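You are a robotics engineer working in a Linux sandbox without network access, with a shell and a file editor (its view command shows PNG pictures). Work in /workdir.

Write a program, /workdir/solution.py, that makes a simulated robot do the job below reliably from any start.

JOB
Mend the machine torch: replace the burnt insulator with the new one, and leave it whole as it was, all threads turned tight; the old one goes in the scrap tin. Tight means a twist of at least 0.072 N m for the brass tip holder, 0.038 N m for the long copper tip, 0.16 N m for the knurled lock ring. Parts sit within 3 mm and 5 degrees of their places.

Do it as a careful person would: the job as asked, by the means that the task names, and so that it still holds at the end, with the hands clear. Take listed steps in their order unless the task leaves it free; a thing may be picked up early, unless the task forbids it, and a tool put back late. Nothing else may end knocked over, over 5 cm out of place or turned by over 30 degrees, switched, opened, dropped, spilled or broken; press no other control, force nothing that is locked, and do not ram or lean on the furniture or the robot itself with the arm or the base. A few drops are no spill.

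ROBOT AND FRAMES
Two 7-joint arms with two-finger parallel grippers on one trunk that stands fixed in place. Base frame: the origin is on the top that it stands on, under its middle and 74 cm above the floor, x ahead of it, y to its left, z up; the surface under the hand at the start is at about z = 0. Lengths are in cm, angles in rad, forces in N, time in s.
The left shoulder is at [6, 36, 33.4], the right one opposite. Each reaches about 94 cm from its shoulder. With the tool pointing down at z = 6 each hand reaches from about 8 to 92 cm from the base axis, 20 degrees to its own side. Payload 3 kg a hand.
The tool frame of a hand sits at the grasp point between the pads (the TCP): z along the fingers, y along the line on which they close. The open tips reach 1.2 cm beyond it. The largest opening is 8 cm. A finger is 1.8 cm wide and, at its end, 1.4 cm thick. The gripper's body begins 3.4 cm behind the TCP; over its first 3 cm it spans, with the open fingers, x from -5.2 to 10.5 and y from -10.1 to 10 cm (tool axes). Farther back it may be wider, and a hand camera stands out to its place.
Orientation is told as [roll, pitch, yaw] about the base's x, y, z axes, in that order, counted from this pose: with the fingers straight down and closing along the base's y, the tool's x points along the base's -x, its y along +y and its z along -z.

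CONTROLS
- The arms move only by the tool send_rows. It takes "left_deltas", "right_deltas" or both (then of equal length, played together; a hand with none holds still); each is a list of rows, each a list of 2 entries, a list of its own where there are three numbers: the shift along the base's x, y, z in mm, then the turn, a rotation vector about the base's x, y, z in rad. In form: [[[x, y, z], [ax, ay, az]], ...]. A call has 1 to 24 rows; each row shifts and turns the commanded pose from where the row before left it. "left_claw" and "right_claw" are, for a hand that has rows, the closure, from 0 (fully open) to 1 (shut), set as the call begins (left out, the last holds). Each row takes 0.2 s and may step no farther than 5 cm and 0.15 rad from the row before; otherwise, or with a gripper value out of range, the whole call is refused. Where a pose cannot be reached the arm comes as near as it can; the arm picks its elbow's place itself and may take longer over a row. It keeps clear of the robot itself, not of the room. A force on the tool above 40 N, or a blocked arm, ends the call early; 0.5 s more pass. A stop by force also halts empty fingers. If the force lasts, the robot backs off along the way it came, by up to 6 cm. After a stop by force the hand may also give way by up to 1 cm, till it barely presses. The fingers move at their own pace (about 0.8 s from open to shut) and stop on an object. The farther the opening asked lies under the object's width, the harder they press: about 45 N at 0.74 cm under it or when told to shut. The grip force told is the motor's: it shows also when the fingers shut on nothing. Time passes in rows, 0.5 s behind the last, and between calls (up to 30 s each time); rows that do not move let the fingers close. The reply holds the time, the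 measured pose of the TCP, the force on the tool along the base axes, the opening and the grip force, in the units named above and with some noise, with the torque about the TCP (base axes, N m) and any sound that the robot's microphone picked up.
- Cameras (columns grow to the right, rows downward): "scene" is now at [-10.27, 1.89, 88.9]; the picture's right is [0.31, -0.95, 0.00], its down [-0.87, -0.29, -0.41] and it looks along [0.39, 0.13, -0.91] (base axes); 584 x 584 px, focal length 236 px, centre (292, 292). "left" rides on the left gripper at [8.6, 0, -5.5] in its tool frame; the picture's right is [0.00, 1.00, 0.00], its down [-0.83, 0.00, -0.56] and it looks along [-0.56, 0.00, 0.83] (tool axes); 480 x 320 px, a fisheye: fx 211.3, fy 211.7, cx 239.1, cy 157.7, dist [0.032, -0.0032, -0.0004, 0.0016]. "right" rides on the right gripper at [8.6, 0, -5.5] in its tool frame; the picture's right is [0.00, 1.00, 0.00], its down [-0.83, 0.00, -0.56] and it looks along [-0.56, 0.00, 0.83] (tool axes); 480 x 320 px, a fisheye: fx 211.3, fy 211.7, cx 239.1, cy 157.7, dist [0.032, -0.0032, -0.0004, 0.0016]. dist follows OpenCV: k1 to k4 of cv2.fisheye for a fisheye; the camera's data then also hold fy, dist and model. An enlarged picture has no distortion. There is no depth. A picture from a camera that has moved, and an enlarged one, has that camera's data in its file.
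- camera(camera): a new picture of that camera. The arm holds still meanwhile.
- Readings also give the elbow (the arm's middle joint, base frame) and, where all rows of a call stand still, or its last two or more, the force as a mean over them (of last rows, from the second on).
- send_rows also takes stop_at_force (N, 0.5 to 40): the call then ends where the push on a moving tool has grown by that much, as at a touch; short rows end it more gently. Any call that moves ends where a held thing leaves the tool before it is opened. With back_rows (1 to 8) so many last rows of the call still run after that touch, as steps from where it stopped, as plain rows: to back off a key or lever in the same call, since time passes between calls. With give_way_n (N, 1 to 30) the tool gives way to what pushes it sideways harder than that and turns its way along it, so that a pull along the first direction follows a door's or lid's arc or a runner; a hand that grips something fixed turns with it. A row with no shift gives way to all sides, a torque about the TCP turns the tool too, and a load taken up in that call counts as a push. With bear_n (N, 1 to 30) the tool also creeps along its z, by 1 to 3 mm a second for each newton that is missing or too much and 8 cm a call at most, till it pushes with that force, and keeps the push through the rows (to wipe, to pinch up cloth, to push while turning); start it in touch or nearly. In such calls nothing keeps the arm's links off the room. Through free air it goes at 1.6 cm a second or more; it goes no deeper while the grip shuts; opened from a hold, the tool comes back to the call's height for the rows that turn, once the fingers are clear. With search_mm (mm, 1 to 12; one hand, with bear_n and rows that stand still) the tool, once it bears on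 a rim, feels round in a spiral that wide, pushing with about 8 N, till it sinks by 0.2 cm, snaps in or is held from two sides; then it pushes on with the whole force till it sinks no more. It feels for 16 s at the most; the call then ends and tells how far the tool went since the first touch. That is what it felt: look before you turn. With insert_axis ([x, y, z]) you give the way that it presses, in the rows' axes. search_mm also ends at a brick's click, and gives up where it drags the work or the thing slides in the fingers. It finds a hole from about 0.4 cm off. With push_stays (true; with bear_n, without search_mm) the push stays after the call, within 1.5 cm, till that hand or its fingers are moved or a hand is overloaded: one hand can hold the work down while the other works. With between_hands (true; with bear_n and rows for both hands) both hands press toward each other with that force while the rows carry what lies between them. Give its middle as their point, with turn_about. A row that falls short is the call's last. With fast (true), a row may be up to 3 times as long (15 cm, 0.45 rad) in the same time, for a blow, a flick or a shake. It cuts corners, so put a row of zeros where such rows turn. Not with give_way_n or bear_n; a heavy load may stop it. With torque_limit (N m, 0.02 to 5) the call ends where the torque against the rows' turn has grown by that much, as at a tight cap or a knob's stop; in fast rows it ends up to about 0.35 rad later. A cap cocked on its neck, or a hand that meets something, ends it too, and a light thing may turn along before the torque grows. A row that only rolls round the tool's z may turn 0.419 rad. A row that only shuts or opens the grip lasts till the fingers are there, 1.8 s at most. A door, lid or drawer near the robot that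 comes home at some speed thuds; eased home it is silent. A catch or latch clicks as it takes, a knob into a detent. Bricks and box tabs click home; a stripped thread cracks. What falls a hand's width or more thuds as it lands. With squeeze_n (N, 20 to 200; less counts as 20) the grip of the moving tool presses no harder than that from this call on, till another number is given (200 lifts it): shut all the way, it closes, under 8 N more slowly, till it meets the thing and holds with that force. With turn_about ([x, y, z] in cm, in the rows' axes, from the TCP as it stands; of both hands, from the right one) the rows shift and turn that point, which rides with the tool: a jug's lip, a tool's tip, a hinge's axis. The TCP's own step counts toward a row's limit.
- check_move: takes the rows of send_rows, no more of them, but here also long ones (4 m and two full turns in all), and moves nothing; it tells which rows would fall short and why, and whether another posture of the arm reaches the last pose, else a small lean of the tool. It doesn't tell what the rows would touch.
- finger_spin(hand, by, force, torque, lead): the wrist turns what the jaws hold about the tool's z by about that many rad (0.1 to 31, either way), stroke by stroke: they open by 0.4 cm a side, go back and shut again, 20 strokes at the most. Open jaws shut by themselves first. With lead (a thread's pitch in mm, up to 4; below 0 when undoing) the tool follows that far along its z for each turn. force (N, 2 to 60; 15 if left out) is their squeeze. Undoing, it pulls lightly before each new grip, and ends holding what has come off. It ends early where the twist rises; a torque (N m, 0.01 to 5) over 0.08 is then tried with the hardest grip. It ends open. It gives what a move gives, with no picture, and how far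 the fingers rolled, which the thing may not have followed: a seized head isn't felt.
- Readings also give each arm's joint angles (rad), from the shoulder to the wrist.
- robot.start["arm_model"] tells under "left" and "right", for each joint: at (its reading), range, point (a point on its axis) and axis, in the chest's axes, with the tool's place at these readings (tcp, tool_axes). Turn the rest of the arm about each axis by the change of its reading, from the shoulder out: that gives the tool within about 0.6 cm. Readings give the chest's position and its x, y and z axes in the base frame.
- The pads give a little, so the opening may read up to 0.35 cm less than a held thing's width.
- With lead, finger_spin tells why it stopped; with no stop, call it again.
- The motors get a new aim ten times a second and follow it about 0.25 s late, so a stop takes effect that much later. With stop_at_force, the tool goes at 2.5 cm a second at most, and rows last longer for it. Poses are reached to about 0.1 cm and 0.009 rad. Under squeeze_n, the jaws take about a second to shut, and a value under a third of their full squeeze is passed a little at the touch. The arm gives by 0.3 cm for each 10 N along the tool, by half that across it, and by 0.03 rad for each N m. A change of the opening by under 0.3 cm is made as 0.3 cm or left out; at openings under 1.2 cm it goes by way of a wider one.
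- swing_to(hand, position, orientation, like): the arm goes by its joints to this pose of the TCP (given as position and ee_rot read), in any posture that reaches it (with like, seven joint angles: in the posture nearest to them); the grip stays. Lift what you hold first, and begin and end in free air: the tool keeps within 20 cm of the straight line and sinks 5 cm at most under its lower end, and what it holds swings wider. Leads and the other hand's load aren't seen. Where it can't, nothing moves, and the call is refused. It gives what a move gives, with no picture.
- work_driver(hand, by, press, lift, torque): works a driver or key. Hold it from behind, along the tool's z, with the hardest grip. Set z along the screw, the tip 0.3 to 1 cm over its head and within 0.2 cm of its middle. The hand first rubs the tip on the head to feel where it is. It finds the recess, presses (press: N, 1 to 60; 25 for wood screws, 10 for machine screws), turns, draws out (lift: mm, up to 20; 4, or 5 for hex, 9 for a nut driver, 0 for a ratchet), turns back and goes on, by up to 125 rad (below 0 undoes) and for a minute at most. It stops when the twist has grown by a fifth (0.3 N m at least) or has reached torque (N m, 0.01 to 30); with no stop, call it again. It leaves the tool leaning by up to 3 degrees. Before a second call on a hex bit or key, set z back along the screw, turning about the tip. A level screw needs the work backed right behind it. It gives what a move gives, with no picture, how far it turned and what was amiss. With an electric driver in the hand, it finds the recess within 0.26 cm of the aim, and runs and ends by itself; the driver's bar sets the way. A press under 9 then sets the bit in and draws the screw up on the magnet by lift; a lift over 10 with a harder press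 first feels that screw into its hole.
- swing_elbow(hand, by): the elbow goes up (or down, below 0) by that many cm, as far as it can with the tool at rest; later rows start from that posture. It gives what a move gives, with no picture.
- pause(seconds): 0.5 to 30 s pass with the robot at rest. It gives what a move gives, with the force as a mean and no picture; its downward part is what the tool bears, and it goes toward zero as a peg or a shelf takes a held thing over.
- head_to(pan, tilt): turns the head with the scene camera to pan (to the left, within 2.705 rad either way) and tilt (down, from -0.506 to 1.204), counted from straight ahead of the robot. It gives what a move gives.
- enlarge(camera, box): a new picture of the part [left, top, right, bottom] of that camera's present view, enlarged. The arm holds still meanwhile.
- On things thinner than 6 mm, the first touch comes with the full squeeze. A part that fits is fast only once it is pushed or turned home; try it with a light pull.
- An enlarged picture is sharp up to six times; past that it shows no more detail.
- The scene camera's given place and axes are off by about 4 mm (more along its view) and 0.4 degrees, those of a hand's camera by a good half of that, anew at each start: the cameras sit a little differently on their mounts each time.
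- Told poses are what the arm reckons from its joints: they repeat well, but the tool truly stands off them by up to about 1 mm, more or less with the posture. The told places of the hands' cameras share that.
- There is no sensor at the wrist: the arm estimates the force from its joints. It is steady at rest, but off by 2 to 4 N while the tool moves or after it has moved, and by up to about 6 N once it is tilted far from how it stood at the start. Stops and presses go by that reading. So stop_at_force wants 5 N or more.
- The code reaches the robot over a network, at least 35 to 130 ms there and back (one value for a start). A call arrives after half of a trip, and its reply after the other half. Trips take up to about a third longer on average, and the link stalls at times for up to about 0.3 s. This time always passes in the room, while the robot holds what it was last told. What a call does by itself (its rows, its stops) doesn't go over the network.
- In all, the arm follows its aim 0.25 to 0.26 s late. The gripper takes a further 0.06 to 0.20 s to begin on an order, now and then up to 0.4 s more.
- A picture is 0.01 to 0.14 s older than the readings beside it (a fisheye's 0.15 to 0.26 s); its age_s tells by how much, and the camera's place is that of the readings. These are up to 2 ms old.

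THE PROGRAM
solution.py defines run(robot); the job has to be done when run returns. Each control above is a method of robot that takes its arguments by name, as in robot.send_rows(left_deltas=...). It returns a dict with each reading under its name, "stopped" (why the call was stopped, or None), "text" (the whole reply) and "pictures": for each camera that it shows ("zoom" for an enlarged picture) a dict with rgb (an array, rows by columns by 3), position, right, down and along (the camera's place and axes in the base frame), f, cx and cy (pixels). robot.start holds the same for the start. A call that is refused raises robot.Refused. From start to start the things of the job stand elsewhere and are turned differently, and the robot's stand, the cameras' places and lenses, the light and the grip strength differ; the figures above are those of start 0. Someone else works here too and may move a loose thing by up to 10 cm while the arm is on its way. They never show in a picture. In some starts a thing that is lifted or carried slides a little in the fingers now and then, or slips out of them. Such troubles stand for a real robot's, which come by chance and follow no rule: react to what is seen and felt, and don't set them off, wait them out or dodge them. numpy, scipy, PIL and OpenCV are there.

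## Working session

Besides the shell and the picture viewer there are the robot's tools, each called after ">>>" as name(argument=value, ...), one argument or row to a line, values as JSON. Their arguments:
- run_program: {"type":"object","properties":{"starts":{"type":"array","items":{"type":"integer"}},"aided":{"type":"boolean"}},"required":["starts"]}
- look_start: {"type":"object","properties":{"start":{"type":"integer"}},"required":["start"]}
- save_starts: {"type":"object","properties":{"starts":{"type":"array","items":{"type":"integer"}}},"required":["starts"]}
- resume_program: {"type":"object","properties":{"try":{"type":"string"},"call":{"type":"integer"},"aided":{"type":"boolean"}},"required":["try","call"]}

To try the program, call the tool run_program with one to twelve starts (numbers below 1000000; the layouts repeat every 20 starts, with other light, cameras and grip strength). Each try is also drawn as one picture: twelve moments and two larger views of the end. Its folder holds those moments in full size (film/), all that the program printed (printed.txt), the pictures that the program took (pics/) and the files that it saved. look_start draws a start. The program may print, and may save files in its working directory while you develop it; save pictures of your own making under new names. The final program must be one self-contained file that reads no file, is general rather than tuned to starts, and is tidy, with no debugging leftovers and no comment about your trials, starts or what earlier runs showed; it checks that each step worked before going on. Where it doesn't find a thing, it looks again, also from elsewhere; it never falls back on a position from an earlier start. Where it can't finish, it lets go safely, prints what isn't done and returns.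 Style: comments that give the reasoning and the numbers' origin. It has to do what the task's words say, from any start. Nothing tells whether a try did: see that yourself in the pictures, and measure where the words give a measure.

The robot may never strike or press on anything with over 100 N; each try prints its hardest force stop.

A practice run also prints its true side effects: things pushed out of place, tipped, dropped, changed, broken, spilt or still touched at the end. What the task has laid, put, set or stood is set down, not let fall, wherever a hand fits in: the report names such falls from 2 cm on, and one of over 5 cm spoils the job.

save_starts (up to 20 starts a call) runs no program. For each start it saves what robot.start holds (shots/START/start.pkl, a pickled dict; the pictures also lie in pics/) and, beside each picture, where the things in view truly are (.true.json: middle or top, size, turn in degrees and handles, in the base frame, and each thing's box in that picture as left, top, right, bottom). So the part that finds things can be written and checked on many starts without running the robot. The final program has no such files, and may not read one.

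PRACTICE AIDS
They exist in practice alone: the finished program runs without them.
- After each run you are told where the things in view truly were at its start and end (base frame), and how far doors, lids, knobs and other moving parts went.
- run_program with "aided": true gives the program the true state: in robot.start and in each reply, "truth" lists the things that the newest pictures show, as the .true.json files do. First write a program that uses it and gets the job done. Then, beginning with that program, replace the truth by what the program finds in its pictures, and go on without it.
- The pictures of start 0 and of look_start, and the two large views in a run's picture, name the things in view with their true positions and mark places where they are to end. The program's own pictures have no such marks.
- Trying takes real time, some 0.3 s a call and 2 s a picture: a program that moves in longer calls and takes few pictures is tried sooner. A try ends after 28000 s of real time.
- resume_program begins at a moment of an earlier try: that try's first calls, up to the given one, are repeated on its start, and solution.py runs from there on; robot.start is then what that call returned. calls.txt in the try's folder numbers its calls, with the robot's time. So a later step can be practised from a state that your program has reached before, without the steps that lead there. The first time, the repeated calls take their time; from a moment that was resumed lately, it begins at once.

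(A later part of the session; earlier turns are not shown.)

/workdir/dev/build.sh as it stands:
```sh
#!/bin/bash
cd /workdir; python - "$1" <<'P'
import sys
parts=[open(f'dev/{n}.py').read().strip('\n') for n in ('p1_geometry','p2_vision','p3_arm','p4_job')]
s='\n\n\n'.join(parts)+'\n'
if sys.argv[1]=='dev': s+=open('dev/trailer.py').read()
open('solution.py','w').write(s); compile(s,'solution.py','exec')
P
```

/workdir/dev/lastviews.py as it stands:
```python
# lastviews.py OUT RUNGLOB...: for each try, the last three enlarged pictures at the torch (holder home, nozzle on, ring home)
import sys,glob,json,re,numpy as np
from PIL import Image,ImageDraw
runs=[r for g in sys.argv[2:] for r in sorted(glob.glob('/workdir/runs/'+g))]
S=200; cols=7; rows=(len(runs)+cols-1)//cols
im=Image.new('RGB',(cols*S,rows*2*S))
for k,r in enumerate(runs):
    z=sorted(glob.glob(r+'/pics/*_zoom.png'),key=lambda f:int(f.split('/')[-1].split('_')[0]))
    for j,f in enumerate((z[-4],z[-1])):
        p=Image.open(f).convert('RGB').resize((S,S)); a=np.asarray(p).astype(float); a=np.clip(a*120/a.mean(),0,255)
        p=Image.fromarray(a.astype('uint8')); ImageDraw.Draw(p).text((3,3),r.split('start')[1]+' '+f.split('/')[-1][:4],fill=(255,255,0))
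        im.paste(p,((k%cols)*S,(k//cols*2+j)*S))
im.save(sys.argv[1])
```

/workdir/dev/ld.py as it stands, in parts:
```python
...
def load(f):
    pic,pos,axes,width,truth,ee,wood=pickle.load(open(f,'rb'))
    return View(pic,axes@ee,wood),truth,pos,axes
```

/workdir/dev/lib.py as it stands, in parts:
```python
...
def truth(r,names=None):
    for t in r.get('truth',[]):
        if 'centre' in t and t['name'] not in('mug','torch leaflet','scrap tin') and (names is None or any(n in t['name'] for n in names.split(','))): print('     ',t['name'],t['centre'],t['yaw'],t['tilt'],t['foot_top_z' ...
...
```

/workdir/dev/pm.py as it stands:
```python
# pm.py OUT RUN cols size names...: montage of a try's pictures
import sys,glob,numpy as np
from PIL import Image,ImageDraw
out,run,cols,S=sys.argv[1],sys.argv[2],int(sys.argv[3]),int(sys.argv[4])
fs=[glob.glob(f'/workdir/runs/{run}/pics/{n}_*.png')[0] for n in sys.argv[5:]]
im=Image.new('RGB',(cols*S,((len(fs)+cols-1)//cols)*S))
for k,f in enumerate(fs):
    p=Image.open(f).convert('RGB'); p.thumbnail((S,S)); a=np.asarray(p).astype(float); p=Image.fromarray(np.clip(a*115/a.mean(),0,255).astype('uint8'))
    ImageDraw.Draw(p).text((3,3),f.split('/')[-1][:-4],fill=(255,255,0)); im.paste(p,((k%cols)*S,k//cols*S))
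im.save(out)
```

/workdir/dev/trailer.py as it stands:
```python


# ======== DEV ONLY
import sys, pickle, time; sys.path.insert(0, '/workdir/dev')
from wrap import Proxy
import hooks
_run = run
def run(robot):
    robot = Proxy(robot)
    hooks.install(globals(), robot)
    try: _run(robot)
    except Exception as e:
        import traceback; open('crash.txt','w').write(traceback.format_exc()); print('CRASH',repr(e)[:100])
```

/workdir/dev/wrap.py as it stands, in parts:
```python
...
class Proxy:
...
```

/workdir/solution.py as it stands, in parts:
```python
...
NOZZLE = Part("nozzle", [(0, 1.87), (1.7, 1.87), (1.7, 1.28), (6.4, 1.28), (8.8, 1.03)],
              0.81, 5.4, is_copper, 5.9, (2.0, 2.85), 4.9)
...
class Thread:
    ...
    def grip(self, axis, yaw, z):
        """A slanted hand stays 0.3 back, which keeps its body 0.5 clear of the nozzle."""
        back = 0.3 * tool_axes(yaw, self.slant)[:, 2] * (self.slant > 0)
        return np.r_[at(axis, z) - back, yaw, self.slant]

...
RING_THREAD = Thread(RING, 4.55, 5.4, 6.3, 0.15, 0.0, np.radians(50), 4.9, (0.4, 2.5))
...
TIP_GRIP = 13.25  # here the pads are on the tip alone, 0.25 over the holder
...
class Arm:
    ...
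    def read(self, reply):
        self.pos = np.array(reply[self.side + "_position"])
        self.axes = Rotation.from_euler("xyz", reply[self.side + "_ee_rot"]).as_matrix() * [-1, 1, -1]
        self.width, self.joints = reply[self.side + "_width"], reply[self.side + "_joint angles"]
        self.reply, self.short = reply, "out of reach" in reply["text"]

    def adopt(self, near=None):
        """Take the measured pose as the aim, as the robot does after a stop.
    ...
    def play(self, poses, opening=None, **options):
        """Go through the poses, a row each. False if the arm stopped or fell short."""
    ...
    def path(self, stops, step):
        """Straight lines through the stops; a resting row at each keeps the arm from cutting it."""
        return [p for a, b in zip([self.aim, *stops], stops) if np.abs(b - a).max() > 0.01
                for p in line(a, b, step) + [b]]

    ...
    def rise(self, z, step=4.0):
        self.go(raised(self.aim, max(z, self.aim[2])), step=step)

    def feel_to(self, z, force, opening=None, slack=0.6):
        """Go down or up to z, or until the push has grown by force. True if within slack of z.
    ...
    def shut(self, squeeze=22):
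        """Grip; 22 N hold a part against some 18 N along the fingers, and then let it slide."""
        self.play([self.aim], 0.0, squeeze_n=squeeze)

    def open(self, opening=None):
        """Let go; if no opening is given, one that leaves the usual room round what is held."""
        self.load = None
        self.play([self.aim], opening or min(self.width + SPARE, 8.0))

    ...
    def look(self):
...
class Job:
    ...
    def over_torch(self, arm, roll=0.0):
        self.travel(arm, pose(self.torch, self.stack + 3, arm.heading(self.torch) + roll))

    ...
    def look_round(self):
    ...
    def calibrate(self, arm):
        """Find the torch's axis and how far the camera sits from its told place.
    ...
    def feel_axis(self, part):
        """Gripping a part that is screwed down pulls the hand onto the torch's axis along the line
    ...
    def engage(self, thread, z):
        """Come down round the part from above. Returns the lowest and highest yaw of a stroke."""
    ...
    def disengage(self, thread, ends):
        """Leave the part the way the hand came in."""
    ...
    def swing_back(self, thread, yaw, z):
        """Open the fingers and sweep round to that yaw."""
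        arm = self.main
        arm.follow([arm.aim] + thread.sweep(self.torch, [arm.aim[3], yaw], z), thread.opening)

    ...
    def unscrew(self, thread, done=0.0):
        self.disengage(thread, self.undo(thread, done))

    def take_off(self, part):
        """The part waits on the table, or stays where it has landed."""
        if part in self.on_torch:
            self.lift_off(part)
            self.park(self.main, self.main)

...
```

View /tmp/a.png

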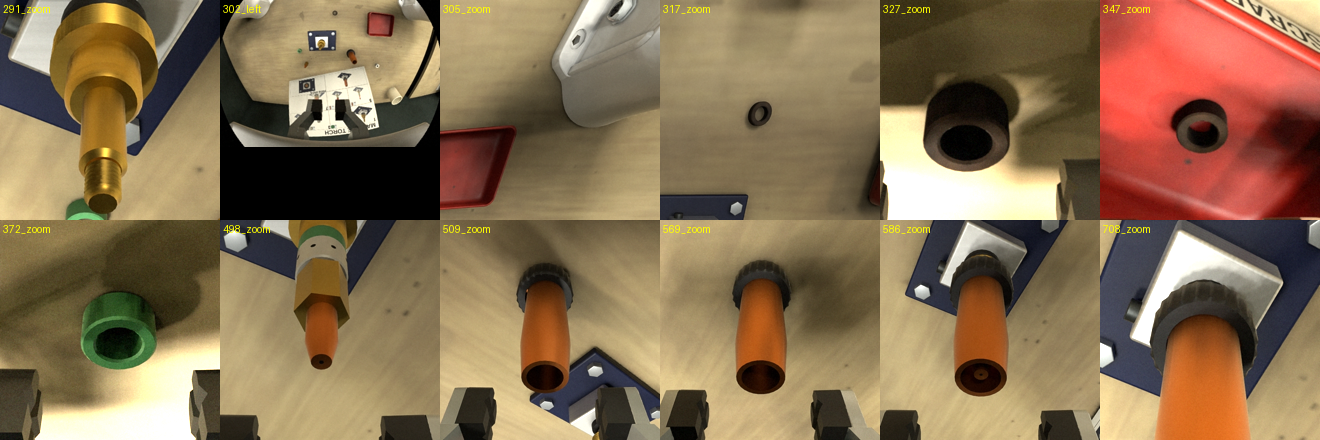

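View /workdir/runs/049_start106/film.png

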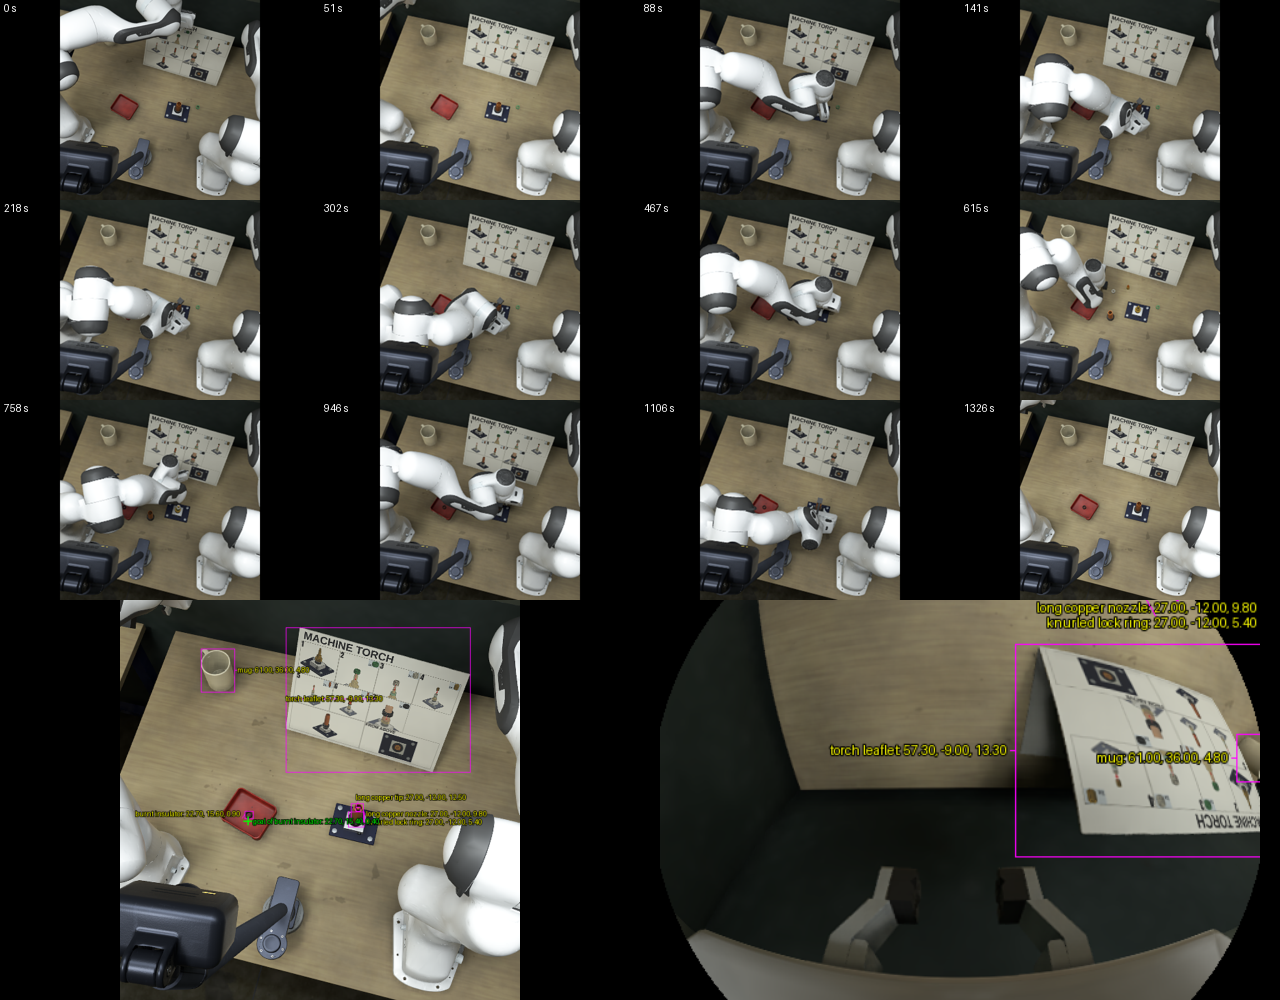

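>>> run_program(
  starts=[113,114,115,116,117,118,119,124,128,126,122,125],
)

```text
start 113: the program ran to its end; ended at 1019 s after 498 calls; force stops 0; side effects: none; picture: runs/050_start113/film.png
truly, at the start (base frame, cm): new insulator middle [36.4, -16.3, 0.5], turned 116.0 degrees; long copper nozzle middle [32.0, -7.0, 9.8], turned -90.0 degrees; long copper tip middle [32.0, -7.0, 12.5], turned -90.0 degrees; knurled lock ring middle [32.0, -7.0, 5.4], turned -90.0 degrees; scrap tin top [23.7, 10.6, 0.4], turned -82.0 degrees; torch leaflet middle [52.8, 6.6, 13.3], turned -92.0 degrees; mug middle [66.0, 41.0, 4.8], turned 50.0 degrees
truly, at the end (base frame, cm): new insulator middle [32.0, -7.0, 7.5], turned 95.0 degrees; gas diffuser middle [32.0, -7.0, 8.8], turned 177.0 degrees; long copper nozzle middle [32.0, -7.0, 9.8], turned 180.0 degrees; brass tip holder middle [32.0, -7.0, 10.7], turned 172.0 degrees; long copper tip middle [32.0, -7.0, 12.5], turned 172.0 degrees; knurled lock ring middle [32.0, -7.0, 5.4], turned -174.0 degrees; burnt insulator middle [23.9, 10.3, 0.9], turned -58.0 degrees; scrap tin top [23.7, 10.6, 0.4], turned -82.0 degrees; mug middle [66.0, 41.0, 4.8], turned 50.0 degrees
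The torch is mended and tight, and the burnt insulator is in the tin.

start 114: the program ran to its end; ended at 992 s after 481 calls; force stops 0; side effects: none; picture: runs/050_start114/film.png
truly, at the start (base frame, cm): new insulator middle [17.8, -13.5, 0.5], turned -145.0 degrees; long copper nozzle middle [32.0, -7.0, 9.8], turned -90.0 degrees; long copper tip middle [32.0, -7.0, 12.5], turned -90.0 degrees; knurled lock ring middle [32.0, -7.0, 5.4], turned -90.0 degrees; scrap tin top [39.2, 13.6, 0.4], turned -70.0 degrees; torch leaflet middle [61.5, -2.1, 13.3], turned -80.0 degrees; mug middle [66.0, 41.0, 4.8], turned 50.0 degrees; scrap tin middle [39.2, 13.6, 1.5], turned -70.0 degrees
truly, at the end (base frame, cm): gas diffuser middle [32.0, -7.1, 8.8], turned 177.0 degrees; long copper nozzle middle [32.0, -7.0, 9.8], turned 179.0 degrees; brass tip holder middle [32.0, -7.0, 10.7], turned 170.0 degrees; long copper tip middle [32.0, -7.0, 12.5], turned 170.0 degrees; knurled lock ring middle [32.0, -7.0, 5.4], turned -171.0 degrees; burnt insulator middle [39.1, 13.4, 0.9], turned -45.0 degrees; scrap tin top [39.2, 13.6, 0.4], turned -70.0 degrees; mug middle [66.0, 41.0, 4.8], turned 50.0 degrees
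The torch is mended and tight, and the burnt insulator is in the tin.

start 115: the program ran to its end; ended at 1034 s after 550 calls; force stops 0; side effects: none; picture: runs/050_start115/film.png
truly, at the start (base frame, cm): new insulator middle [38.3, -13.8, 0.5], turned -38.0 degrees; long copper nozzle middle [27.0, -7.0, 9.8], turned -90.0 degrees; long copper tip middle [27.0, -7.0, 12.5], turned -90.0 degrees; knurled lock ring middle [27.0, -7.0, 5.4], turned -90.0 degrees; scrap tin top [19.4, 15.1, 0.4], turned -102.0 degrees; torch leaflet middle [56.5, -13.2, 13.3], turned -78.0 degrees; mug middle [61.0, 41.0, 4.8], turned 50.0 degrees
truly, at the end (base frame, cm): new insulator middle [26.9, -7.0, 7.5], turned -143.0 degrees; long copper nozzle middle [27.0, -7.0, 9.8], turned 179.0 degrees; knurled lock ring middle [27.0, -7.0, 5.4], turned -174.0 degrees; burnt insulator middle [19.4, 15.5, 0.9], turned 168.0 degrees; scrap tin top [19.4, 15.1, 0.4], turned -102.0 degrees; mug middle [61.0, 41.0, 4.8], turned 50.0 degrees; torch leaflet middle [56.5, -13.2, 13.3], turned -78.0 degrees
The torch is mended and tight, and the burnt insulator is in the tin.

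start 116: the program ran to its end; ended at 1061 s after 539 calls; force stops 0; side effects: none; picture: runs/050_start116/film.png
truly, at the start (base frame, cm): new insulator middle [25.2, -22.7, 0.5], turned -105.0 degrees; long copper nozzle middle [32.0, -12.0, 9.8], turned -90.0 degrees; long copper tip middle [32.0, -12.0, 12.5], turned -90.0 degrees; knurled lock ring middle [32.0, -12.0, 5.4], turned -90.0 degrees; scrap tin top [21.8, 13.0, 0.4], turned -90.0 degrees; torch leaflet middle [51.7, -3.9, 13.3], turned -89.0 degrees; mug middle [66.0, 36.0, 4.8], turned 50.0 degrees
truly, at the end (base frame, cm): new insulator middle [32.0, -12.0, 7.5], turned -140.0 degrees; gas diffuser middle [32.0, -12.0, 8.8], turned 179.0 degrees; long copper nozzle middle [32.0, -12.0, 9.8], turned -179.0 degrees; brass tip holder middle [32.0, -12.0, 10.7], turned 167.0 degrees; long copper tip middle [32.0, -12.0, 12.5], turned 167.0 degrees; knurled lock ring middle [32.0, -12.0, 5.4], turned 180.0 degrees; burnt insulator middle [21.9, 13.0, 0.9], turned -73.0 degrees; scrap tin top [21.8, 13.0, 0.4], turned -90.0 degrees; mug middle [66.0, 36.0, 4.8], turned 50.0 degrees
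The torch is mended and tight, and the burnt insulator is in the tin.

start 117: the program ran to its end; ended at 1028 s after 500 calls; force stops 0; side effects: none; picture: runs/050_start117/film.png
truly, at the start (base frame, cm): new insulator middle [24.0, -19.6, 0.5], turned 143.0 degrees; long copper nozzle middle [32.0, -12.0, 9.8], turned -90.0 degrees; long copper tip middle [32.0, -12.0, 12.5], turned -90.0 degrees; knurled lock ring middle [32.0, -12.0, 5.4], turned -90.0 degrees; scrap tin top [44.6, 12.4, 0.4], turned -101.0 degrees; torch leaflet middle [55.3, -22.3, 13.3], turned -77.0 degrees; mug middle [66.0, 36.0, 4.8], turned 50.0 degrees; scrap tin middle [44.6, 12.4, 1.5], turned -101.0 degrees
truly, at the end (base frame, cm): gas diffuser middle [32.0, -12.0, 8.8], turned 177.0 degrees; long copper nozzle middle [32.0, -12.0, 9.8], turned -179.0 degrees; long copper tip middle [32.0, -12.0, 12.5], turned 168.0 degrees; knurled lock ring middle [32.0, -12.0, 5.4], turned -174.0 degrees; burnt insulator middle [44.8, 12.2, 0.9], turned -69.0 degrees; scrap tin top [44.6, 12.4, 0.4], turned -101.0 degrees; torch leaflet middle [55.3, -22.3, 13.3], turned -77.0 degrees; mug middle [66.0, 36.0, 4.8], turned 50.0 degrees
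The torch is mended and tight, and the burnt insulator is in the tin.

start 118: the program ran to its end; ended at 1102 s after 604 calls; force stops 0; side effects: none; picture: runs/050_start118/film.png
truly, at the start (base frame, cm): new insulator middle [22.4, -12.4, 0.5], turned 76.0 degrees; long copper nozzle middle [27.0, 3.0, 9.8], turned -90.0 degrees; knurled lock ring middle [27.0, 3.0, 5.4], turned -90.0 degrees; scrap tin top [25.4, 32.1, 0.4], turned -53.0 degrees; torch leaflet middle [53.9, -10.0, 13.3], turned -75.0 degrees; mug middle [61.0, 51.0, 4.8], turned 50.0 degrees
truly, at the end (base frame, cm): new insulator middle [27.0, 3.0, 7.5], turned 133.0 degrees; long copper nozzle middle [27.0, 3.0, 9.8], turned 180.0 degrees; knurled lock ring middle [27.0, 3.0, 5.4], turned -160.0 degrees; scrap tin top [25.4, 32.1, 0.4], turned -53.0 degrees; mug middle [61.0, 51.0, 4.8], turned 50.0 degrees; torch leaflet middle [53.9, -10.0, 13.3], turned -75.0 degrees
The torch is mended and tight, and the burnt insulator is in the tin.

start 119: the program ran to its end; ended at 1089 s after 571 calls; force stops 0; side effects: none; picture: runs/050_start119/film.png
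truly, at the start (base frame, cm): new insulator middle [29.6, -14.7, 0.5], turned -78.0 degrees; long copper nozzle middle [27.0, 3.0, 9.8], turned -90.0 degrees; long copper tip middle [27.0, 3.0, 12.5], turned -90.0 degrees; knurled lock ring middle [27.0, 3.0, 5.4], turned -90.0 degrees; scrap tin top [29.7, 19.4, 0.4], turned -85.0 degrees; torch leaflet middle [50.2, 14.6, 13.3], turned -85.0 degrees; mug middle [61.0, 51.0, 4.8], turned 50.0 degrees
truly, at the end (base frame, cm): new insulator middle [27.0, 3.0, 7.5], turned 5.0 degrees; long copper nozzle middle [27.0, 3.0, 9.8], turned 179.0 degrees; long copper tip middle [27.0, 3.0, 12.5], turned 173.0 degrees; knurled lock ring middle [27.0, 3.0, 5.4], turned -160.0 degrees; burnt insulator middle [29.7, 19.8, 0.9], turned 137.0 degrees; scrap tin top [29.7, 19.4, 0.4], turned -85.0 degrees; mug middle [61.0, 51.0, 4.8], turned 50.0 degrees; torch leaflet middle [50.2, 14.6, 13.3], turned -85.0 degrees
The torch is mended and tight, and the burnt insulator is in the tin.

start 124: the program ran to its end; ended at 1028 s after 516 calls; force stops 0; side effects: none; picture: runs/050_start124/film.png
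truly, at the start (base frame, cm): new insulator middle [16.3, 5.0, 0.5], turned 64.0 degrees; long copper nozzle middle [32.0, 8.0, 9.8], turned -90.0 degrees; long copper tip middle [32.0, 8.0, 12.5], turned -90.0 degrees; knurled lock ring middle [32.0, 8.0, 5.4], turned -90.0 degrees; scrap tin top [26.5, 26.5, 0.4], turned -70.0 degrees; torch leaflet middle [55.2, 3.8, 13.3], turned -93.0 degrees; mug middle [66.0, 56.0, 4.8], turned 50.0 degrees
truly, at the end (base frame, cm): new insulator middle [32.0, 8.0, 7.5], turned -119.0 degrees; long copper nozzle middle [32.0, 8.0, 9.8], turned -178.0 degrees; knurled lock ring middle [32.0, 8.0, 5.4], turned -54.0 degrees; burnt insulator middle [26.6, 26.8, 0.9], turned -98.0 degrees; scrap tin top [26.5, 26.5, 0.4], turned -70.0 degrees; mug middle [66.0, 56.0, 4.8], turned 50.0 degrees
The torch is mended and tight, and the burnt insulator is in the tin.

start 128: the program ran to its end; ended at 1071 s after 533 calls; force stops 0; side effects: none; picture: runs/050_start128/film.png
truly, at the start (base frame, cm): new insulator middle [33.6, -18.9, 0.5], turned 87.0 degrees; long copper nozzle middle [32.0, 8.0, 9.8], turned -90.0 degrees; long copper tip middle [32.0, 8.0, 12.5], turned -90.0 degrees; knurled lock ring middle [32.0, 8.0, 5.4], turned -90.0 degrees; scrap tin top [36.0, 23.0, 0.4], turned -121.0 degrees; torch leaflet middle [62.1, 13.0, 13.3], turned -102.0 degrees; scrap tin middle [36.0, 23.0, 1.5], turned -121.0 degrees; mug middle [66.0, 56.0, 4.8], turned 50.0 degrees
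truly, at the end (base frame, cm): new insulator middle [32.0, 8.0, 7.5], turned 17.0 degrees; long copper nozzle middle [32.0, 8.0, 9.8], turned 173.0 degrees; long copper tip middle [32.0, 8.0, 12.5], turned 27.0 degrees; knurled lock ring middle [32.0, 8.0, 5.4], turned -146.0 degrees; burnt insulator middle [36.4, 23.0, 0.9], turned -32.0 degrees; scrap tin top [36.0, 23.0, 0.4], turned -121.0 degrees; mug middle [66.0, 56.0, 4.8], turned 50.0 degrees; torch leaflet middle [62.1, 13.0, 13.3], turned -102.0 degrees
The torch is mended and tight, and the burnt insulator is in the tin.

start 126: the program ran to its end; ended at 1275 s after 736 calls; force stops 0; side effects: none; picture: runs/050_start126/film.png
truly, at the start (base frame, cm): new insulator middle [32.1, -21.9, 0.5], turned -70.0 degrees; long copper nozzle middle [27.0, -12.0, 9.8], turned -90.0 degrees; long copper tip middle [27.0, -12.0, 12.5], turned -90.0 degrees; knurled lock ring middle [27.0, -12.0, 5.4], turned -90.0 degrees; scrap tin top [22.7, 15.4, 0.4], turned -107.0 degrees; torch leaflet middle [57.3, -9.0, 13.3], turned -94.0 degrees; mug middle [61.0, 36.0, 4.8], turned 50.0 degrees
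truly, at the end (base frame, cm): new insulator middle [27.0, -12.0, 7.5], turned -132.0 degrees; long copper nozzle middle [27.0, -12.0, 9.8], turned 180.0 degrees; knurled lock ring middle [27.0, -12.0, 5.4], turned -146.0 degrees; scrap tin top [22.7, 15.4, 0.4], turned -107.0 degrees; mug middle [61.0, 36.0, 4.8], turned 50.0 degrees; torch leaflet middle [57.3, -9.0, 13.3], turned -94.0 degrees
The torch is mended and tight, and the burnt insulator is in the tin.

start 122: the program ran to its end; ended at 1003 s after 521 calls; force stops 0; side effects: none; picture: runs/050_start122/film.png
truly, at the start (base frame, cm): new insulator middle [11.0, -12.4, 0.5], turned 93.0 degrees; long copper nozzle middle [27.0, -7.0, 9.8], turned -90.0 degrees; long copper tip middle [27.0, -7.0, 12.5], turned -90.0 degrees; knurled lock ring middle [27.0, -7.0, 5.4], turned -90.0 degrees; scrap tin top [31.2, 7.7, 0.4], turned -104.0 degrees; torch leaflet middle [55.0, -14.9, 13.3], turned -79.0 degrees; scrap tin middle [31.2, 7.7, 1.5], turned -104.0 degrees; mug middle [61.0, 41.0, 4.8], turned 50.0 degrees
truly, at the end (base frame, cm): new insulator middle [27.0, -7.1, 7.5], turned -150.0 degrees; gas diffuser middle [27.0, -7.1, 8.8], turned 178.0 degrees; long copper nozzle middle [27.0, -7.0, 9.8], turned -179.0 degrees; brass tip holder middle [27.0, -7.0, 10.7], turned 167.0 degrees; long copper tip middle [27.0, -7.0, 12.5], turned 167.0 degrees; knurled lock ring middle [27.0, -7.0, 5.4], turned -178.0 degrees; burnt insulator middle [31.3, 7.3, 0.9], turned -75.0 degrees; scrap tin top [31.2, 7.7, 0.4], turned -104.0 degrees; mug middle [61.0, 41.0, 4.8], turned 50.0 degrees; torch leaflet middle [55.0, -14.9, 13.3], turned -79.0 degrees
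The torch is mended and tight, and the burnt insulator is in the tin.

start 125: the program ran to its end; ended at 1065 s after 566 calls; force stops 0; side effects: none; picture: runs/050_start125/film.png
truly, at the start (base frame, cm): new insulator middle [31.3, -17.6, 0.5], turned 144.0 degrees; long copper nozzle middle [27.0, -7.0, 9.8], turned -90.0 degrees; long copper tip middle [27.0, -7.0, 12.5], turned -90.0 degrees; knurled lock ring middle [27.0, -7.0, 5.4], turned -90.0 degrees; scrap tin top [18.3, 18.1, 0.4], turned -86.0 degrees; torch leaflet middle [53.9, -4.4, 13.3], turned -77.0 degrees
truly, at the end (base frame, cm): new insulator middle [27.0, -7.0, 7.5], turned 95.0 degrees; long copper nozzle middle [27.0, -7.0, 9.8], turned 179.0 degrees; long copper tip middle [27.0, -7.0, 12.5], turned 167.0 degrees; knurled lock ring middle [27.0, -7.0, 5.4], turned -176.0 degrees; burnt insulator middle [18.5, 18.5, 0.9], turned -74.0 degrees; scrap tin top [18.3, 18.1, 0.4], turned -86.0 degrees; mug middle [61.0, 41.0, 4.8], turned 50.0 degrees
The torch is mended and tight, and the burnt insulator is in the tin.
```

```bash
cd /workdir; cp solution.py dev/final_v11.py; python dev/lastviews.py /tmp/lv.png '050*'; for r in runs/050_*; do echo -n "${r##*start}: "; ls $r/pics | grep png | sed 's/.png//; s/_zoom/z/; s/_left/L/; s/_right/R/' | awk '$1+0>100' | tr '\n' ' '; echo; done; python - <<'E'
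for run in ('049_start104','050_start124'):
    L=[l.split() for l in open(f'/workdir/runs/{run}/calls.txt') if l[0].isdigit()]
    t=[float(l[1]) for l in L]; d=[round(b-a,1) for a,b in zip(t,t[1:])]
    print(run,len(L),'undo',d[55:112]); print('  tighten',d[-112:])
E
```

```text
113: 254L 263L 264z 271z 287z 303z 308z 323z 329z 351z 411z 422z 440z 550z 
114: 250L 258L 259z 264z 279z 284z 301z 307z 329z 390z 402z 421z 532z 
115: 296z 304R 312R 313z 321z 339z 346z 363z 368z 390z 450z 461z 479z 604z 
116: 267z 275R 283R 284z 292z 299z 303z 308z 312L 313z 314z 315z 320z 337z 342z 359z 364z 387z 448z 459z 479z 591z 
117: 248L 256L 257z 262z 279z 297z 302z 321z 327z 349z 410z 421z 440z 551z 
118: 323z 343R 353R 354z 363z 379z 384z 402z 407z 429z 490z 501z 517z 660z 
119: 309z 318R 326R 327z 335z 351z 356z 373z 378z 400z 461z 474z 489z 626z 
122: 278L 286L 287z 294z 310z 315z 331z 336z 359z 419z 431z 449z 574z 
124: 279R 287R 288z 293z 312z 318z 333z 339z 362z 426z 442z 463z 568z 
125: 294z 303R 311R 312z 319z 335z 350z 355z 374z 379z 402z 462z 473z 491z 620z 
126: 398z 407R 416R 417z 424z 440z 455z 460z 478z 483z 505z 565z 577z 595z 795z 
128: 289R 297R 298z 303z 326z 331z 348z 355z 378z 441z 455z 475z 587z 
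049_start104 558 undo [4.2, 4.6, 1.5, 1.2, 3.1, 1.6, 0.9, 1.2, 0.8, 0.1, 1.9, 0.1, 1.4, 2.1, 5.6, 2.8, 0.9, 1.1, 3.6, 4.0, 1.3, 3.6, 4.1, 1.4, 3.5, 4.2, 1.4, 3.5, 4.0, 1.3, 3.6, 3.9, 1.4, 3.5, 4.0, 1.4, 3.5, 4.4, 1.3, 3.6, 3.9, 1.4, 3.6, 3.9, 1.4, 3.5, 4.4, 1.4, 3.5, 4.0, 1.3, 3.6, 3.9, 1.4, 3.5, 4.4, 1.4]
  tighten [3.2, 2.4, 0.9, 1.2, 0.0, 1.0, 0.0, 0.2, 0.1, 1.3, 2.2, 5.6, 2.3, 3.9, 1.3, 3.6, 4.8, 1.3, 3.6, 4.6, 1.3, 3.6, 5.0, 1.2, 3.5, 4.9, 1.4, 3.5, 4.8, 1.4, 3.5, 5.0, 1.4, 3.5, 5.0, 1.4, 3.5, 4.8, 1.4, 3.5, 4.4, 1.4, 3.5, 4.4, 1.3, 3.6, 4.8, 1.3, 3.6, 4.8, 1.4, 3.6, 4.8, 1.4, 3.5, 4.6, 1.1, 3.6, 5.0, 1.3, 3.0, 0.7, 0.7, 0.8, 4.8, 1.3, 0.9, 0.7, 0.8, 0.7, 0.8, 0.7, 0.8, 0.7, 0.8, 0.8, 0.8, 0.7, 0.8, 0.7, 0.8, 4.8, 1.3, 0.8, 0.7, 0.7, 0.8, 0.7, 1.0, 0.7, 0.8, 0.8, 0.8, 0.7, 0.8, 0.7, 0.8, 1.2, 4.8, 1.8, 0.7, 1.3, 1.3, 1.3, 3.2, 1.8, 2.1, 0.1, 1.3, 0.1, 0.2, 3.8]
050_start124 516 undo [1.4, 3.2, 1.6, 1.0, 1.3, 0.9, 0.1, 2.0, 0.1, 1.4, 2.3, 5.6, 2.8, 1.0, 1.2, 3.6, 4.0, 1.8, 3.6, 4.0, 1.3, 3.6, 4.0, 1.4, 3.6, 4.1, 1.2, 3.6, 4.4, 1.4, 3.9, 4.0, 1.4, 3.6, 4.0, 2.0, 3.6, 4.0, 1.9, 3.6, 4.0, 1.4, 3.7, 4.8, 1.9, 3.7, 4.5, 1.9, 3.7, 4.0, 2.0, 3.7, 4.0, 1.4, 3.6, 4.0, 2.1]
  tighten [5.6, 4.2, 1.6, 1.2, 0.9, 0.2, 1.0, 0.1, 0.9, 0.1, 1.0, 0.2, 1.4, 2.2, 6.0, 2.4, 3.9, 1.6, 3.6, 4.0, 1.6, 3.6, 4.0, 1.6, 3.7, 4.4, 1.6, 3.6, 4.9, 1.6, 3.6, 5.1, 1.4, 3.6, 4.9, 1.6, 3.6, 4.2, 1.4, 3.6, 4.9, 1.6, 3.6, 4.0, 1.7, 3.6, 4.0, 1.6, 3.7, 4.0, 1.6, 3.6, 4.9, 1.6, 3.6, 4.0, 1.6, 3.6, 4.2, 1.6, 3.7, 4.4, 1.6, 3.0, 0.8, 0.8, 0.8, 4.1, 1.6, 0.9, 0.8, 0.8, 0.8, 0.8, 0.8, 0.9, 0.8, 0.8, 0.8, 0.8, 0.9, 0.9, 0.8, 0.8, 4.4, 1.6, 0.8, 0.8, 0.9, 0.8, 0.8, 0.8, 0.8, 0.8, 0.8, 0.8, 0.8, 0.8, 0.8, 0.8, 0.8, 1.0, 1.0, 1.9, 2.2, 0.9, 0.2, 1.4, 0.1, 1.0, 0.2, 3.8]
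```

View /tmp/lv.png

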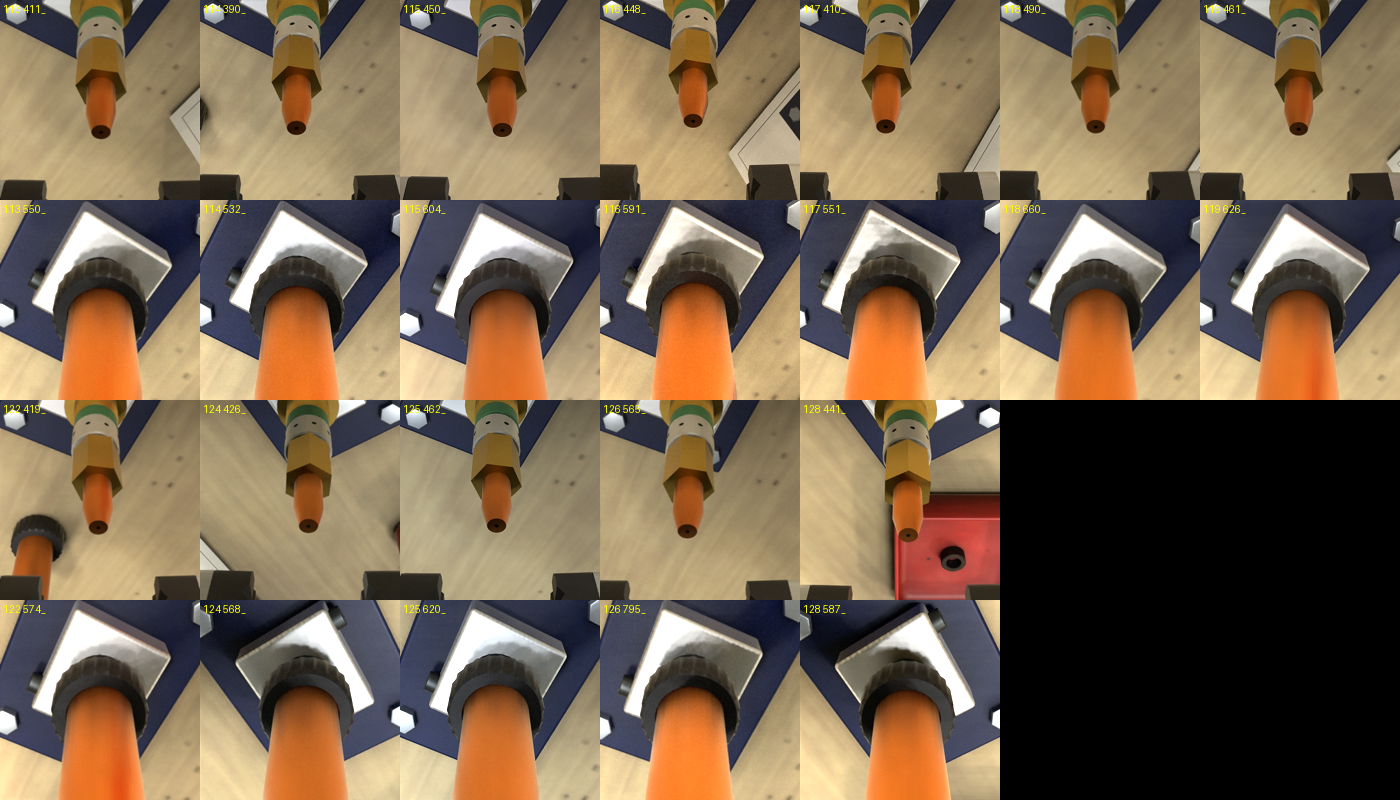

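```bash
cd /workdir && python dev/pm.py /tmp/a1.png 050_start118 1 220 354; python dev/pm.py /tmp/a2.png 050_start126 1 220 417; python dev/pm.py /tmp/a3.png 050_start116 4 220 292 299 315 320; python - <<'E'
from PIL import Image
im=Image.new('RGB',(1320,220))
for f,x in (('a1',0),('a2',220),('a3',440)): im.paste(Image.open(f'/tmp/{f}.png'),(x,0))
im.save('/tmp/a.png')
for run in ('049_start104','050_start124'):
    L=[l.split() for l in open(f'/workdir/runs/{run}/calls.txt') if l[0].isdigit()]
    t=[float(l[1]) for l in L]; d=[round(b-a,1) for a,b in zip(t,t[1:])]
    print(run,d[108:150])
E
```

```text
049_start104 [1.4, 3.5, 4.4, 1.4, 3.6, 3.9, 1.3, 3.6, 4.4, 1.3, 3.6, 4.1, 1.3, 3.8, 0.9, 0.8, 3.9, 1.4, 3.5, 1.0, 0.7, 1.0, 3.7, 1.8, 2.1, 0.1, 1.4, 4.3, 1.6, 5.3, 4.0, 0.3, 0.2, 2.6, 1.5, 4.2, 1.2, 1.2, 0.2, 1.7, 1.0, 4.1]
050_start124 [1.4, 3.6, 4.0, 2.1, 3.6, 4.9, 1.4, 3.6, 4.0, 1.9, 3.6, 1.0, 0.8, 4.1, 1.9, 3.6, 1.0, 0.8, 4.0, 1.8, 3.7, 1.0, 0.8, 1.0, 3.8, 1.8, 2.2, 0.1, 1.5, 4.4, 1.6, 5.4, 4.0, 0.5, 0.2, 2.6, 1.6, 4.2, 1.1, 1.2, 0.2, 2.2]
```

View /tmp/a.png

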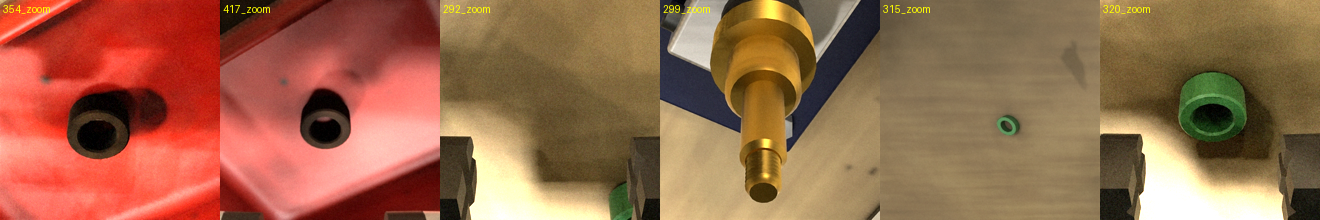

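```bash
cd /workdir; cp dev/final_v11.py solution.py; cat >> solution.py <<'E'


# ======== PRACTICE PROBE
import sys, pickle; sys.path.insert(0, '/workdir/dev')
from wrap import Proxy
def run(robot):
    s = pickle.load(open('/workdir/shots/4/start.pkl', 'rb'))
    for k in ('arm_model', 'chest position'): robot.start.setdefault(k, s[k])
    robot = Proxy(robot)
    job = Job(robot); job.active = job.arms[1]
    job.look_round()
    job.helper, job.main = job.arms; arm = job.main
    job.calibrate(arm); job.feel_axis(NOZZLE)
    def yaw(*keys):
        arm.look(); return [robot.truth[k]['yaw'] for k in keys if k in robot.truth]
    t = RING_THREAD
    print('ring yaw as left', yaw('ring'))
    ends = job.engage(t, t.tight); job.swing_back(t, ends[1], t.tight); arm.shut(30); arm.play([arm.aim] * 3)
    z0 = arm.reply['right_torque'][2]; out = []
    for k in range(1, 8):
        arm.play([t.grip(job.torch, ends[1] - 0.025 * k, t.tight)] * 3)
        out.append((round(arm.reply['right_torque'][2] - z0, 2), arm.width, *yaw('ring')))
    print('ring: (twist, width, true yaw)', out)
    job.disengage(t, ends)
    job.unscrew(t); job.take_off(NOZZLE)
    for name, z, torque, lead in (('holder', 11.1, 0.072, 1.25), ('tip', TIP_GRIP, 0.038, 1.0)):
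        job.over_torch(arm); before = yaw('hol', 'tip')
        arm.feel_to(z, 10, 3.2)
        r = robot.finger_spin(hand='right', by=1.0, force=15, torque=torque, lead=lead)
        arm.read(r); arm.adopt(); arm.open(3.2); arm.rise(job.stack + 3)
        print(name, 'true yaws (holder, tip)', before, '->', yaw('hol', 'tip'), [l[:170] for l in r['text'].split('\n') if 'twist' in l or 'roll' in l])
E
tail -1 runs/050_start124/calls.txt
```

```text
516 1028.2 s send_rows
```

>>> resume_program(
  try="050_start124",
  call=516,
  aided=true,
)

```text
start 124: the program ran to its end; ended at 1376 s after 159 calls; force stops 0; side effects: none; picture: runs/051_start124/film.png
truly, at the start (base frame, cm): new insulator middle [16.3, 5.0, 0.5], turned 64.0 degrees; long copper nozzle middle [32.0, 8.0, 9.8], turned -90.0 degrees; long copper tip middle [32.0, 8.0, 12.5], turned -90.0 degrees; knurled lock ring middle [32.0, 8.0, 5.4], turned -90.0 degrees; scrap tin top [26.5, 26.5, 0.4], turned -70.0 degrees; torch leaflet middle [55.2, 3.8, 13.3], turned -93.0 degrees; mug middle [66.0, 56.0, 4.8], turned 50.0 degrees
truly, at the end (base frame, cm): new insulator middle [32.0, 8.0, 7.5], turned -119.0 degrees; gas diffuser middle [32.0, 8.0, 8.8], turned -180.0 degrees; long copper nozzle middle [26.9, -5.1, 4.4], turned 132.0 degrees; brass tip holder middle [32.0, 8.0, 10.7], turned 25.0 degrees; long copper tip middle [32.0, 8.0, 12.5], turned 25.0 degrees; knurled lock ring middle [26.9, -5.1, 0.9], turned -93.0 degrees; burnt insulator middle [26.6, 26.8, 0.9], turned -98.0 degrees; scrap tin top [26.5, 26.5, 0.4], turned -70.0 degrees; torch leaflet middle [55.2, 3.8, 13.3], turned -93.0 degrees; scrap tin middle [26.5, 26.5, 1.5], turned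 -70.0 degrees; mug middle [66.0, 56.0, 4.8], turned 50.0 degrees
ring yaw as left [-54.0]
ring: (twist, width, true yaw) [(0.24, 3.74, -54.0), (0.28, 3.72, -54.0), (0.3, 3.7, -54.0), (0.4, 3.7, -54.0), (0.71, 3.7, -54.0), (0.77, 3.72, -54.0), (0.96, 3.72, -54.0)]
holder true yaws (holder, tip) [26.0, 26.0] -> [24.0, 24.0] ['fingers rolled: 0.035', 'stopped: the twist at the wrist rose to the torque asked for']
tip true yaws (holder, tip) [24.0, 24.0] -> [25.0, 25.0] ['fingers rolled: 0.0', 'stopped: the twist at the wrist rose to the torque asked for']
```

```bash
cd /workdir && python - <<'E'
s=open('solution.py').read()
i=s.index("    ends = job.engage(t, t.tight); job.swing_back"); j=s.index("    job.unscrew(t); job.take_off")
s=s[:i]+s[j:]
s=s.replace("(('holder', 11.1, 0.072, 1.25), ('tip', TIP_GRIP, 0.038, 1.0))","(('holder .144', 11.1, 0.144, 1.25), ('holder .25', 11.1, 0.25, 1.25))")
open('solution.py','w').write(s)
E
tail -24 solution.py
```

```text
# ======== PRACTICE PROBE
import sys, pickle; sys.path.insert(0, '/workdir/dev')
from wrap import Proxy
def run(robot):
    s = pickle.load(open('/workdir/shots/4/start.pkl', 'rb'))
    for k in ('arm_model', 'chest position'): robot.start.setdefault(k, s[k])
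    robot = Proxy(robot)
    job = Job(robot); job.active = job.arms[1]
    job.look_round()
    job.helper, job.main = job.arms; arm = job.main
    job.calibrate(arm); job.feel_axis(NOZZLE)
    def yaw(*keys):
        arm.look(); return [robot.truth[k]['yaw'] for k in keys if k in robot.truth]
    t = RING_THREAD
    print('ring yaw as left', yaw('ring'))
    job.unscrew(t); job.take_off(NOZZLE)
    for name, z, torque, lead in (('holder .144', 11.1, 0.144, 1.25), ('holder .25', 11.1, 0.25, 1.25)):
        job.over_torch(arm); before = yaw('hol', 'tip')
        arm.feel_to(z, 10, 3.2)
        r = robot.finger_spin(hand='right', by=1.0, force=15, torque=torque, lead=lead)
        arm.read(r); arm.adopt(); arm.open(3.2); arm.rise(job.stack + 3)
        print(name, 'true yaws (holder, tip)', before, '->', yaw('hol', 'tip'), [l[:170] for l in r['text'].split('\n') if 'twist' in l or 'roll' in l])
```

>>> resume_program(
  try="050_start124",
  call=516,
  aided=true,
)

```text
start 124: the program ran to its end; ended at 1342 s after 130 calls; force stops 0; side effects: none; picture: runs/052_start124/film.png
truly, at the start (base frame, cm): new insulator middle [16.3, 5.0, 0.5], turned 64.0 degrees; long copper nozzle middle [32.0, 8.0, 9.8], turned -90.0 degrees; long copper tip middle [32.0, 8.0, 12.5], turned -90.0 degrees; knurled lock ring middle [32.0, 8.0, 5.4], turned -90.0 degrees; scrap tin top [26.5, 26.5, 0.4], turned -70.0 degrees; torch leaflet middle [55.2, 3.8, 13.3], turned -93.0 degrees; mug middle [66.0, 56.0, 4.8], turned 50.0 degrees
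truly, at the end (base frame, cm): new insulator middle [32.0, 8.0, 7.5], turned -120.0 degrees; gas diffuser middle [32.0, 8.0, 8.8], turned 179.0 degrees; long copper nozzle middle [37.0, -5.0, 4.4], turned 166.0 degrees; brass tip holder middle [32.0, 8.0, 10.7], turned 23.0 degrees; long copper tip middle [32.0, 8.0, 12.5], turned 23.0 degrees; knurled lock ring middle [37.0, -5.0, 0.9], turned -60.0 degrees; burnt insulator middle [26.6, 26.8, 0.9], turned -98.0 degrees; scrap tin top [26.5, 26.5, 0.4], turned -70.0 degrees; torch leaflet middle [55.2, 3.8, 13.3], turned -93.0 degrees; scrap tin middle [26.5, 26.5, 1.5], turned -70.0 degrees; mug middle [66.0, 56.0, 4.8], turned 50.0 degrees
ring yaw as left [-54.0]
holder .144 true yaws (holder, tip) [26.0, 26.0] -> [26.0, 26.0] ['fingers rolled: 0.035', 'stopped: the twist at the wrist rose to the torque asked for']
holder .25 true yaws (holder, tip) [26.0, 26.0] -> [23.0, 23.0] ['fingers rolled: 0.995']
```

```bash
cd /workdir; cp dev/final_v11.py solution.py; md5sum solution.py runs/050_start125/solution.py runs/048_start100/solution.py; for r in runs/048_* runs/049_*; do echo -n "${r##*start}: "; ls $r/pics | grep png | sed 's/.png//; s/_zoom/z/; s/_left/L/; s/_right/R/' | awk '$1+0>100' | tr '\n' ' '; echo; done; python - <<'E'
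L=[l.split() for l in open('/workdir/runs/049_start105/calls.txt') if l[0].isdigit()]
k=[i for i,l in enumerate(L) if l[3]=='enlarge' and int(l[0])>100][0]
print(' '.join(f"{l[0]}:{l[3][:4]}{float(l[1])-float(p[1]):.1f}" for p,l in zip(L[k-22:k],L[k-21:k+1])))
print(' '.join(f"{l[0]}:{l[3][:4]}{float(l[1])-float(p[1]):.1f}" for p,l in zip(L[456:520],L[457:521])))
E
```

```text
e1de19f6afd4a6d9bc2c809863591c88  solution.py
e1de19f6afd4a6d9bc2c809863591c88  runs/050_start125/solution.py
e1de19f6afd4a6d9bc2c809863591c88  runs/048_start100/solution.py
100: 262L 270L 272z 277z 294z 299z 306z 310z 314z 319L 320z 321z 322z 329z 348z 366z 373z 396z 457z 468z 487z 601z 
101: 246L 255L 256z 262z 279z 284z 299z 304z 327z 387z 398z 416z 528z 
102: 275L 283L 284z 291z 308z 313z 330z 335z 358z 420z 431z 449z 575z 
103: 261z 270R 278R 279z 287z 302z 307z 324z 329z 351z 412z 423z 441z 550z 
104: 278R 286R 287z 292z 311z 317z 332z 335z 338z 345R 346z 347z 348z 370z 385z 391z 414z 475z 486z 505z 612z 
105: 291z 295z 298z 302L 303z 304z 305z 306z 307z 308z 309z 313L 314z 315z 316z 317z 327z 336R 346R 347z 356z 372z 389z 394z 409z 415z 438z 498z 509z 569z 586z 708z 
106: 405z 414R 424R 425z 432z 448z 464z 469z 487z 492z 516z 576z 587z 604z 868z 
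107: 268z 276z 280z 284z 290L 291z 292z 293z 302z 311R 319R 320z 328z 345z 353z 371z 379z 402z 462z 473z 491z 602z 
108: 288R 297R 298z 304z 324z 331z 350z 357z 380z 441z 453z 471z 587z 
109: 266z 274R 283R 284z 291z 307z 312z 329z 334z 357z 417z 429z 447z 556z 
110: 261z 270R 280R 281z 288z 305z 310z 327z 332z 355z 416z 427z 445z 556z 
111: 267z 275R 284R 285z 292z 309z 314z 331z 336z 358z 419z 431z 449z 557z 
112: 297z 306R 314R 315z 323z 339z 345z 361z 366z 389z 449z 460z 478z 612z 
228:chec0.2 229:chec0.2 230:chec0.2 231:send4.0 232:send3.6 233:send2.0 234:send3.8 235:swin2.7 236:chec0.2 237:swin0.9 238:chec0.2 239:send5.1 240:send0.8 241:send1.0 242:send1.1 243:swin1.2 244:chec0.3 245:send5.4 246:send1.6 247:chec0.2 248:send4.0 249:enla0.0
458:enla0.1 459:send1.1 460:send3.8 461:send1.9 462:send0.9 463:send3.2 464:send2.1 465:send2.5 466:chec0.5 467:send3.8 468:send1.0 469:send5.3 470:send3.8 471:send1.5 472:send0.9 473:send1.0 474:send1.6 475:send1.4 476:send1.0 477:send1.0 478:send1.6 479:send1.4 480:send1.0 481:send1.0 482:send1.6 483:send1.4 484:send1.0 485:send0.9 486:send1.7 487:send1.4 488:send0.9 489:send1.0 490:send1.7 491:send1.4 492:send0.9 493:send1.0 494:send1.6 495:send1.4 496:send0.9 497:send1.5 498:send5.4 499:send3.0 500:chec0.4 501:chec0.2 502:send3.5 503:send3.7 504:send1.2 505:send1.2 506:send0.9 507:send1.4 508:chec0.3 509:send4.4 510:swin1.1 511:chec0.4 512:send1.3 513:swin0.9 514:chec0.4 515:send5.0 516:enla0.0 517:send1.1 518:send3.8 519:send1.9 520:send1.0 521:send3.2
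```

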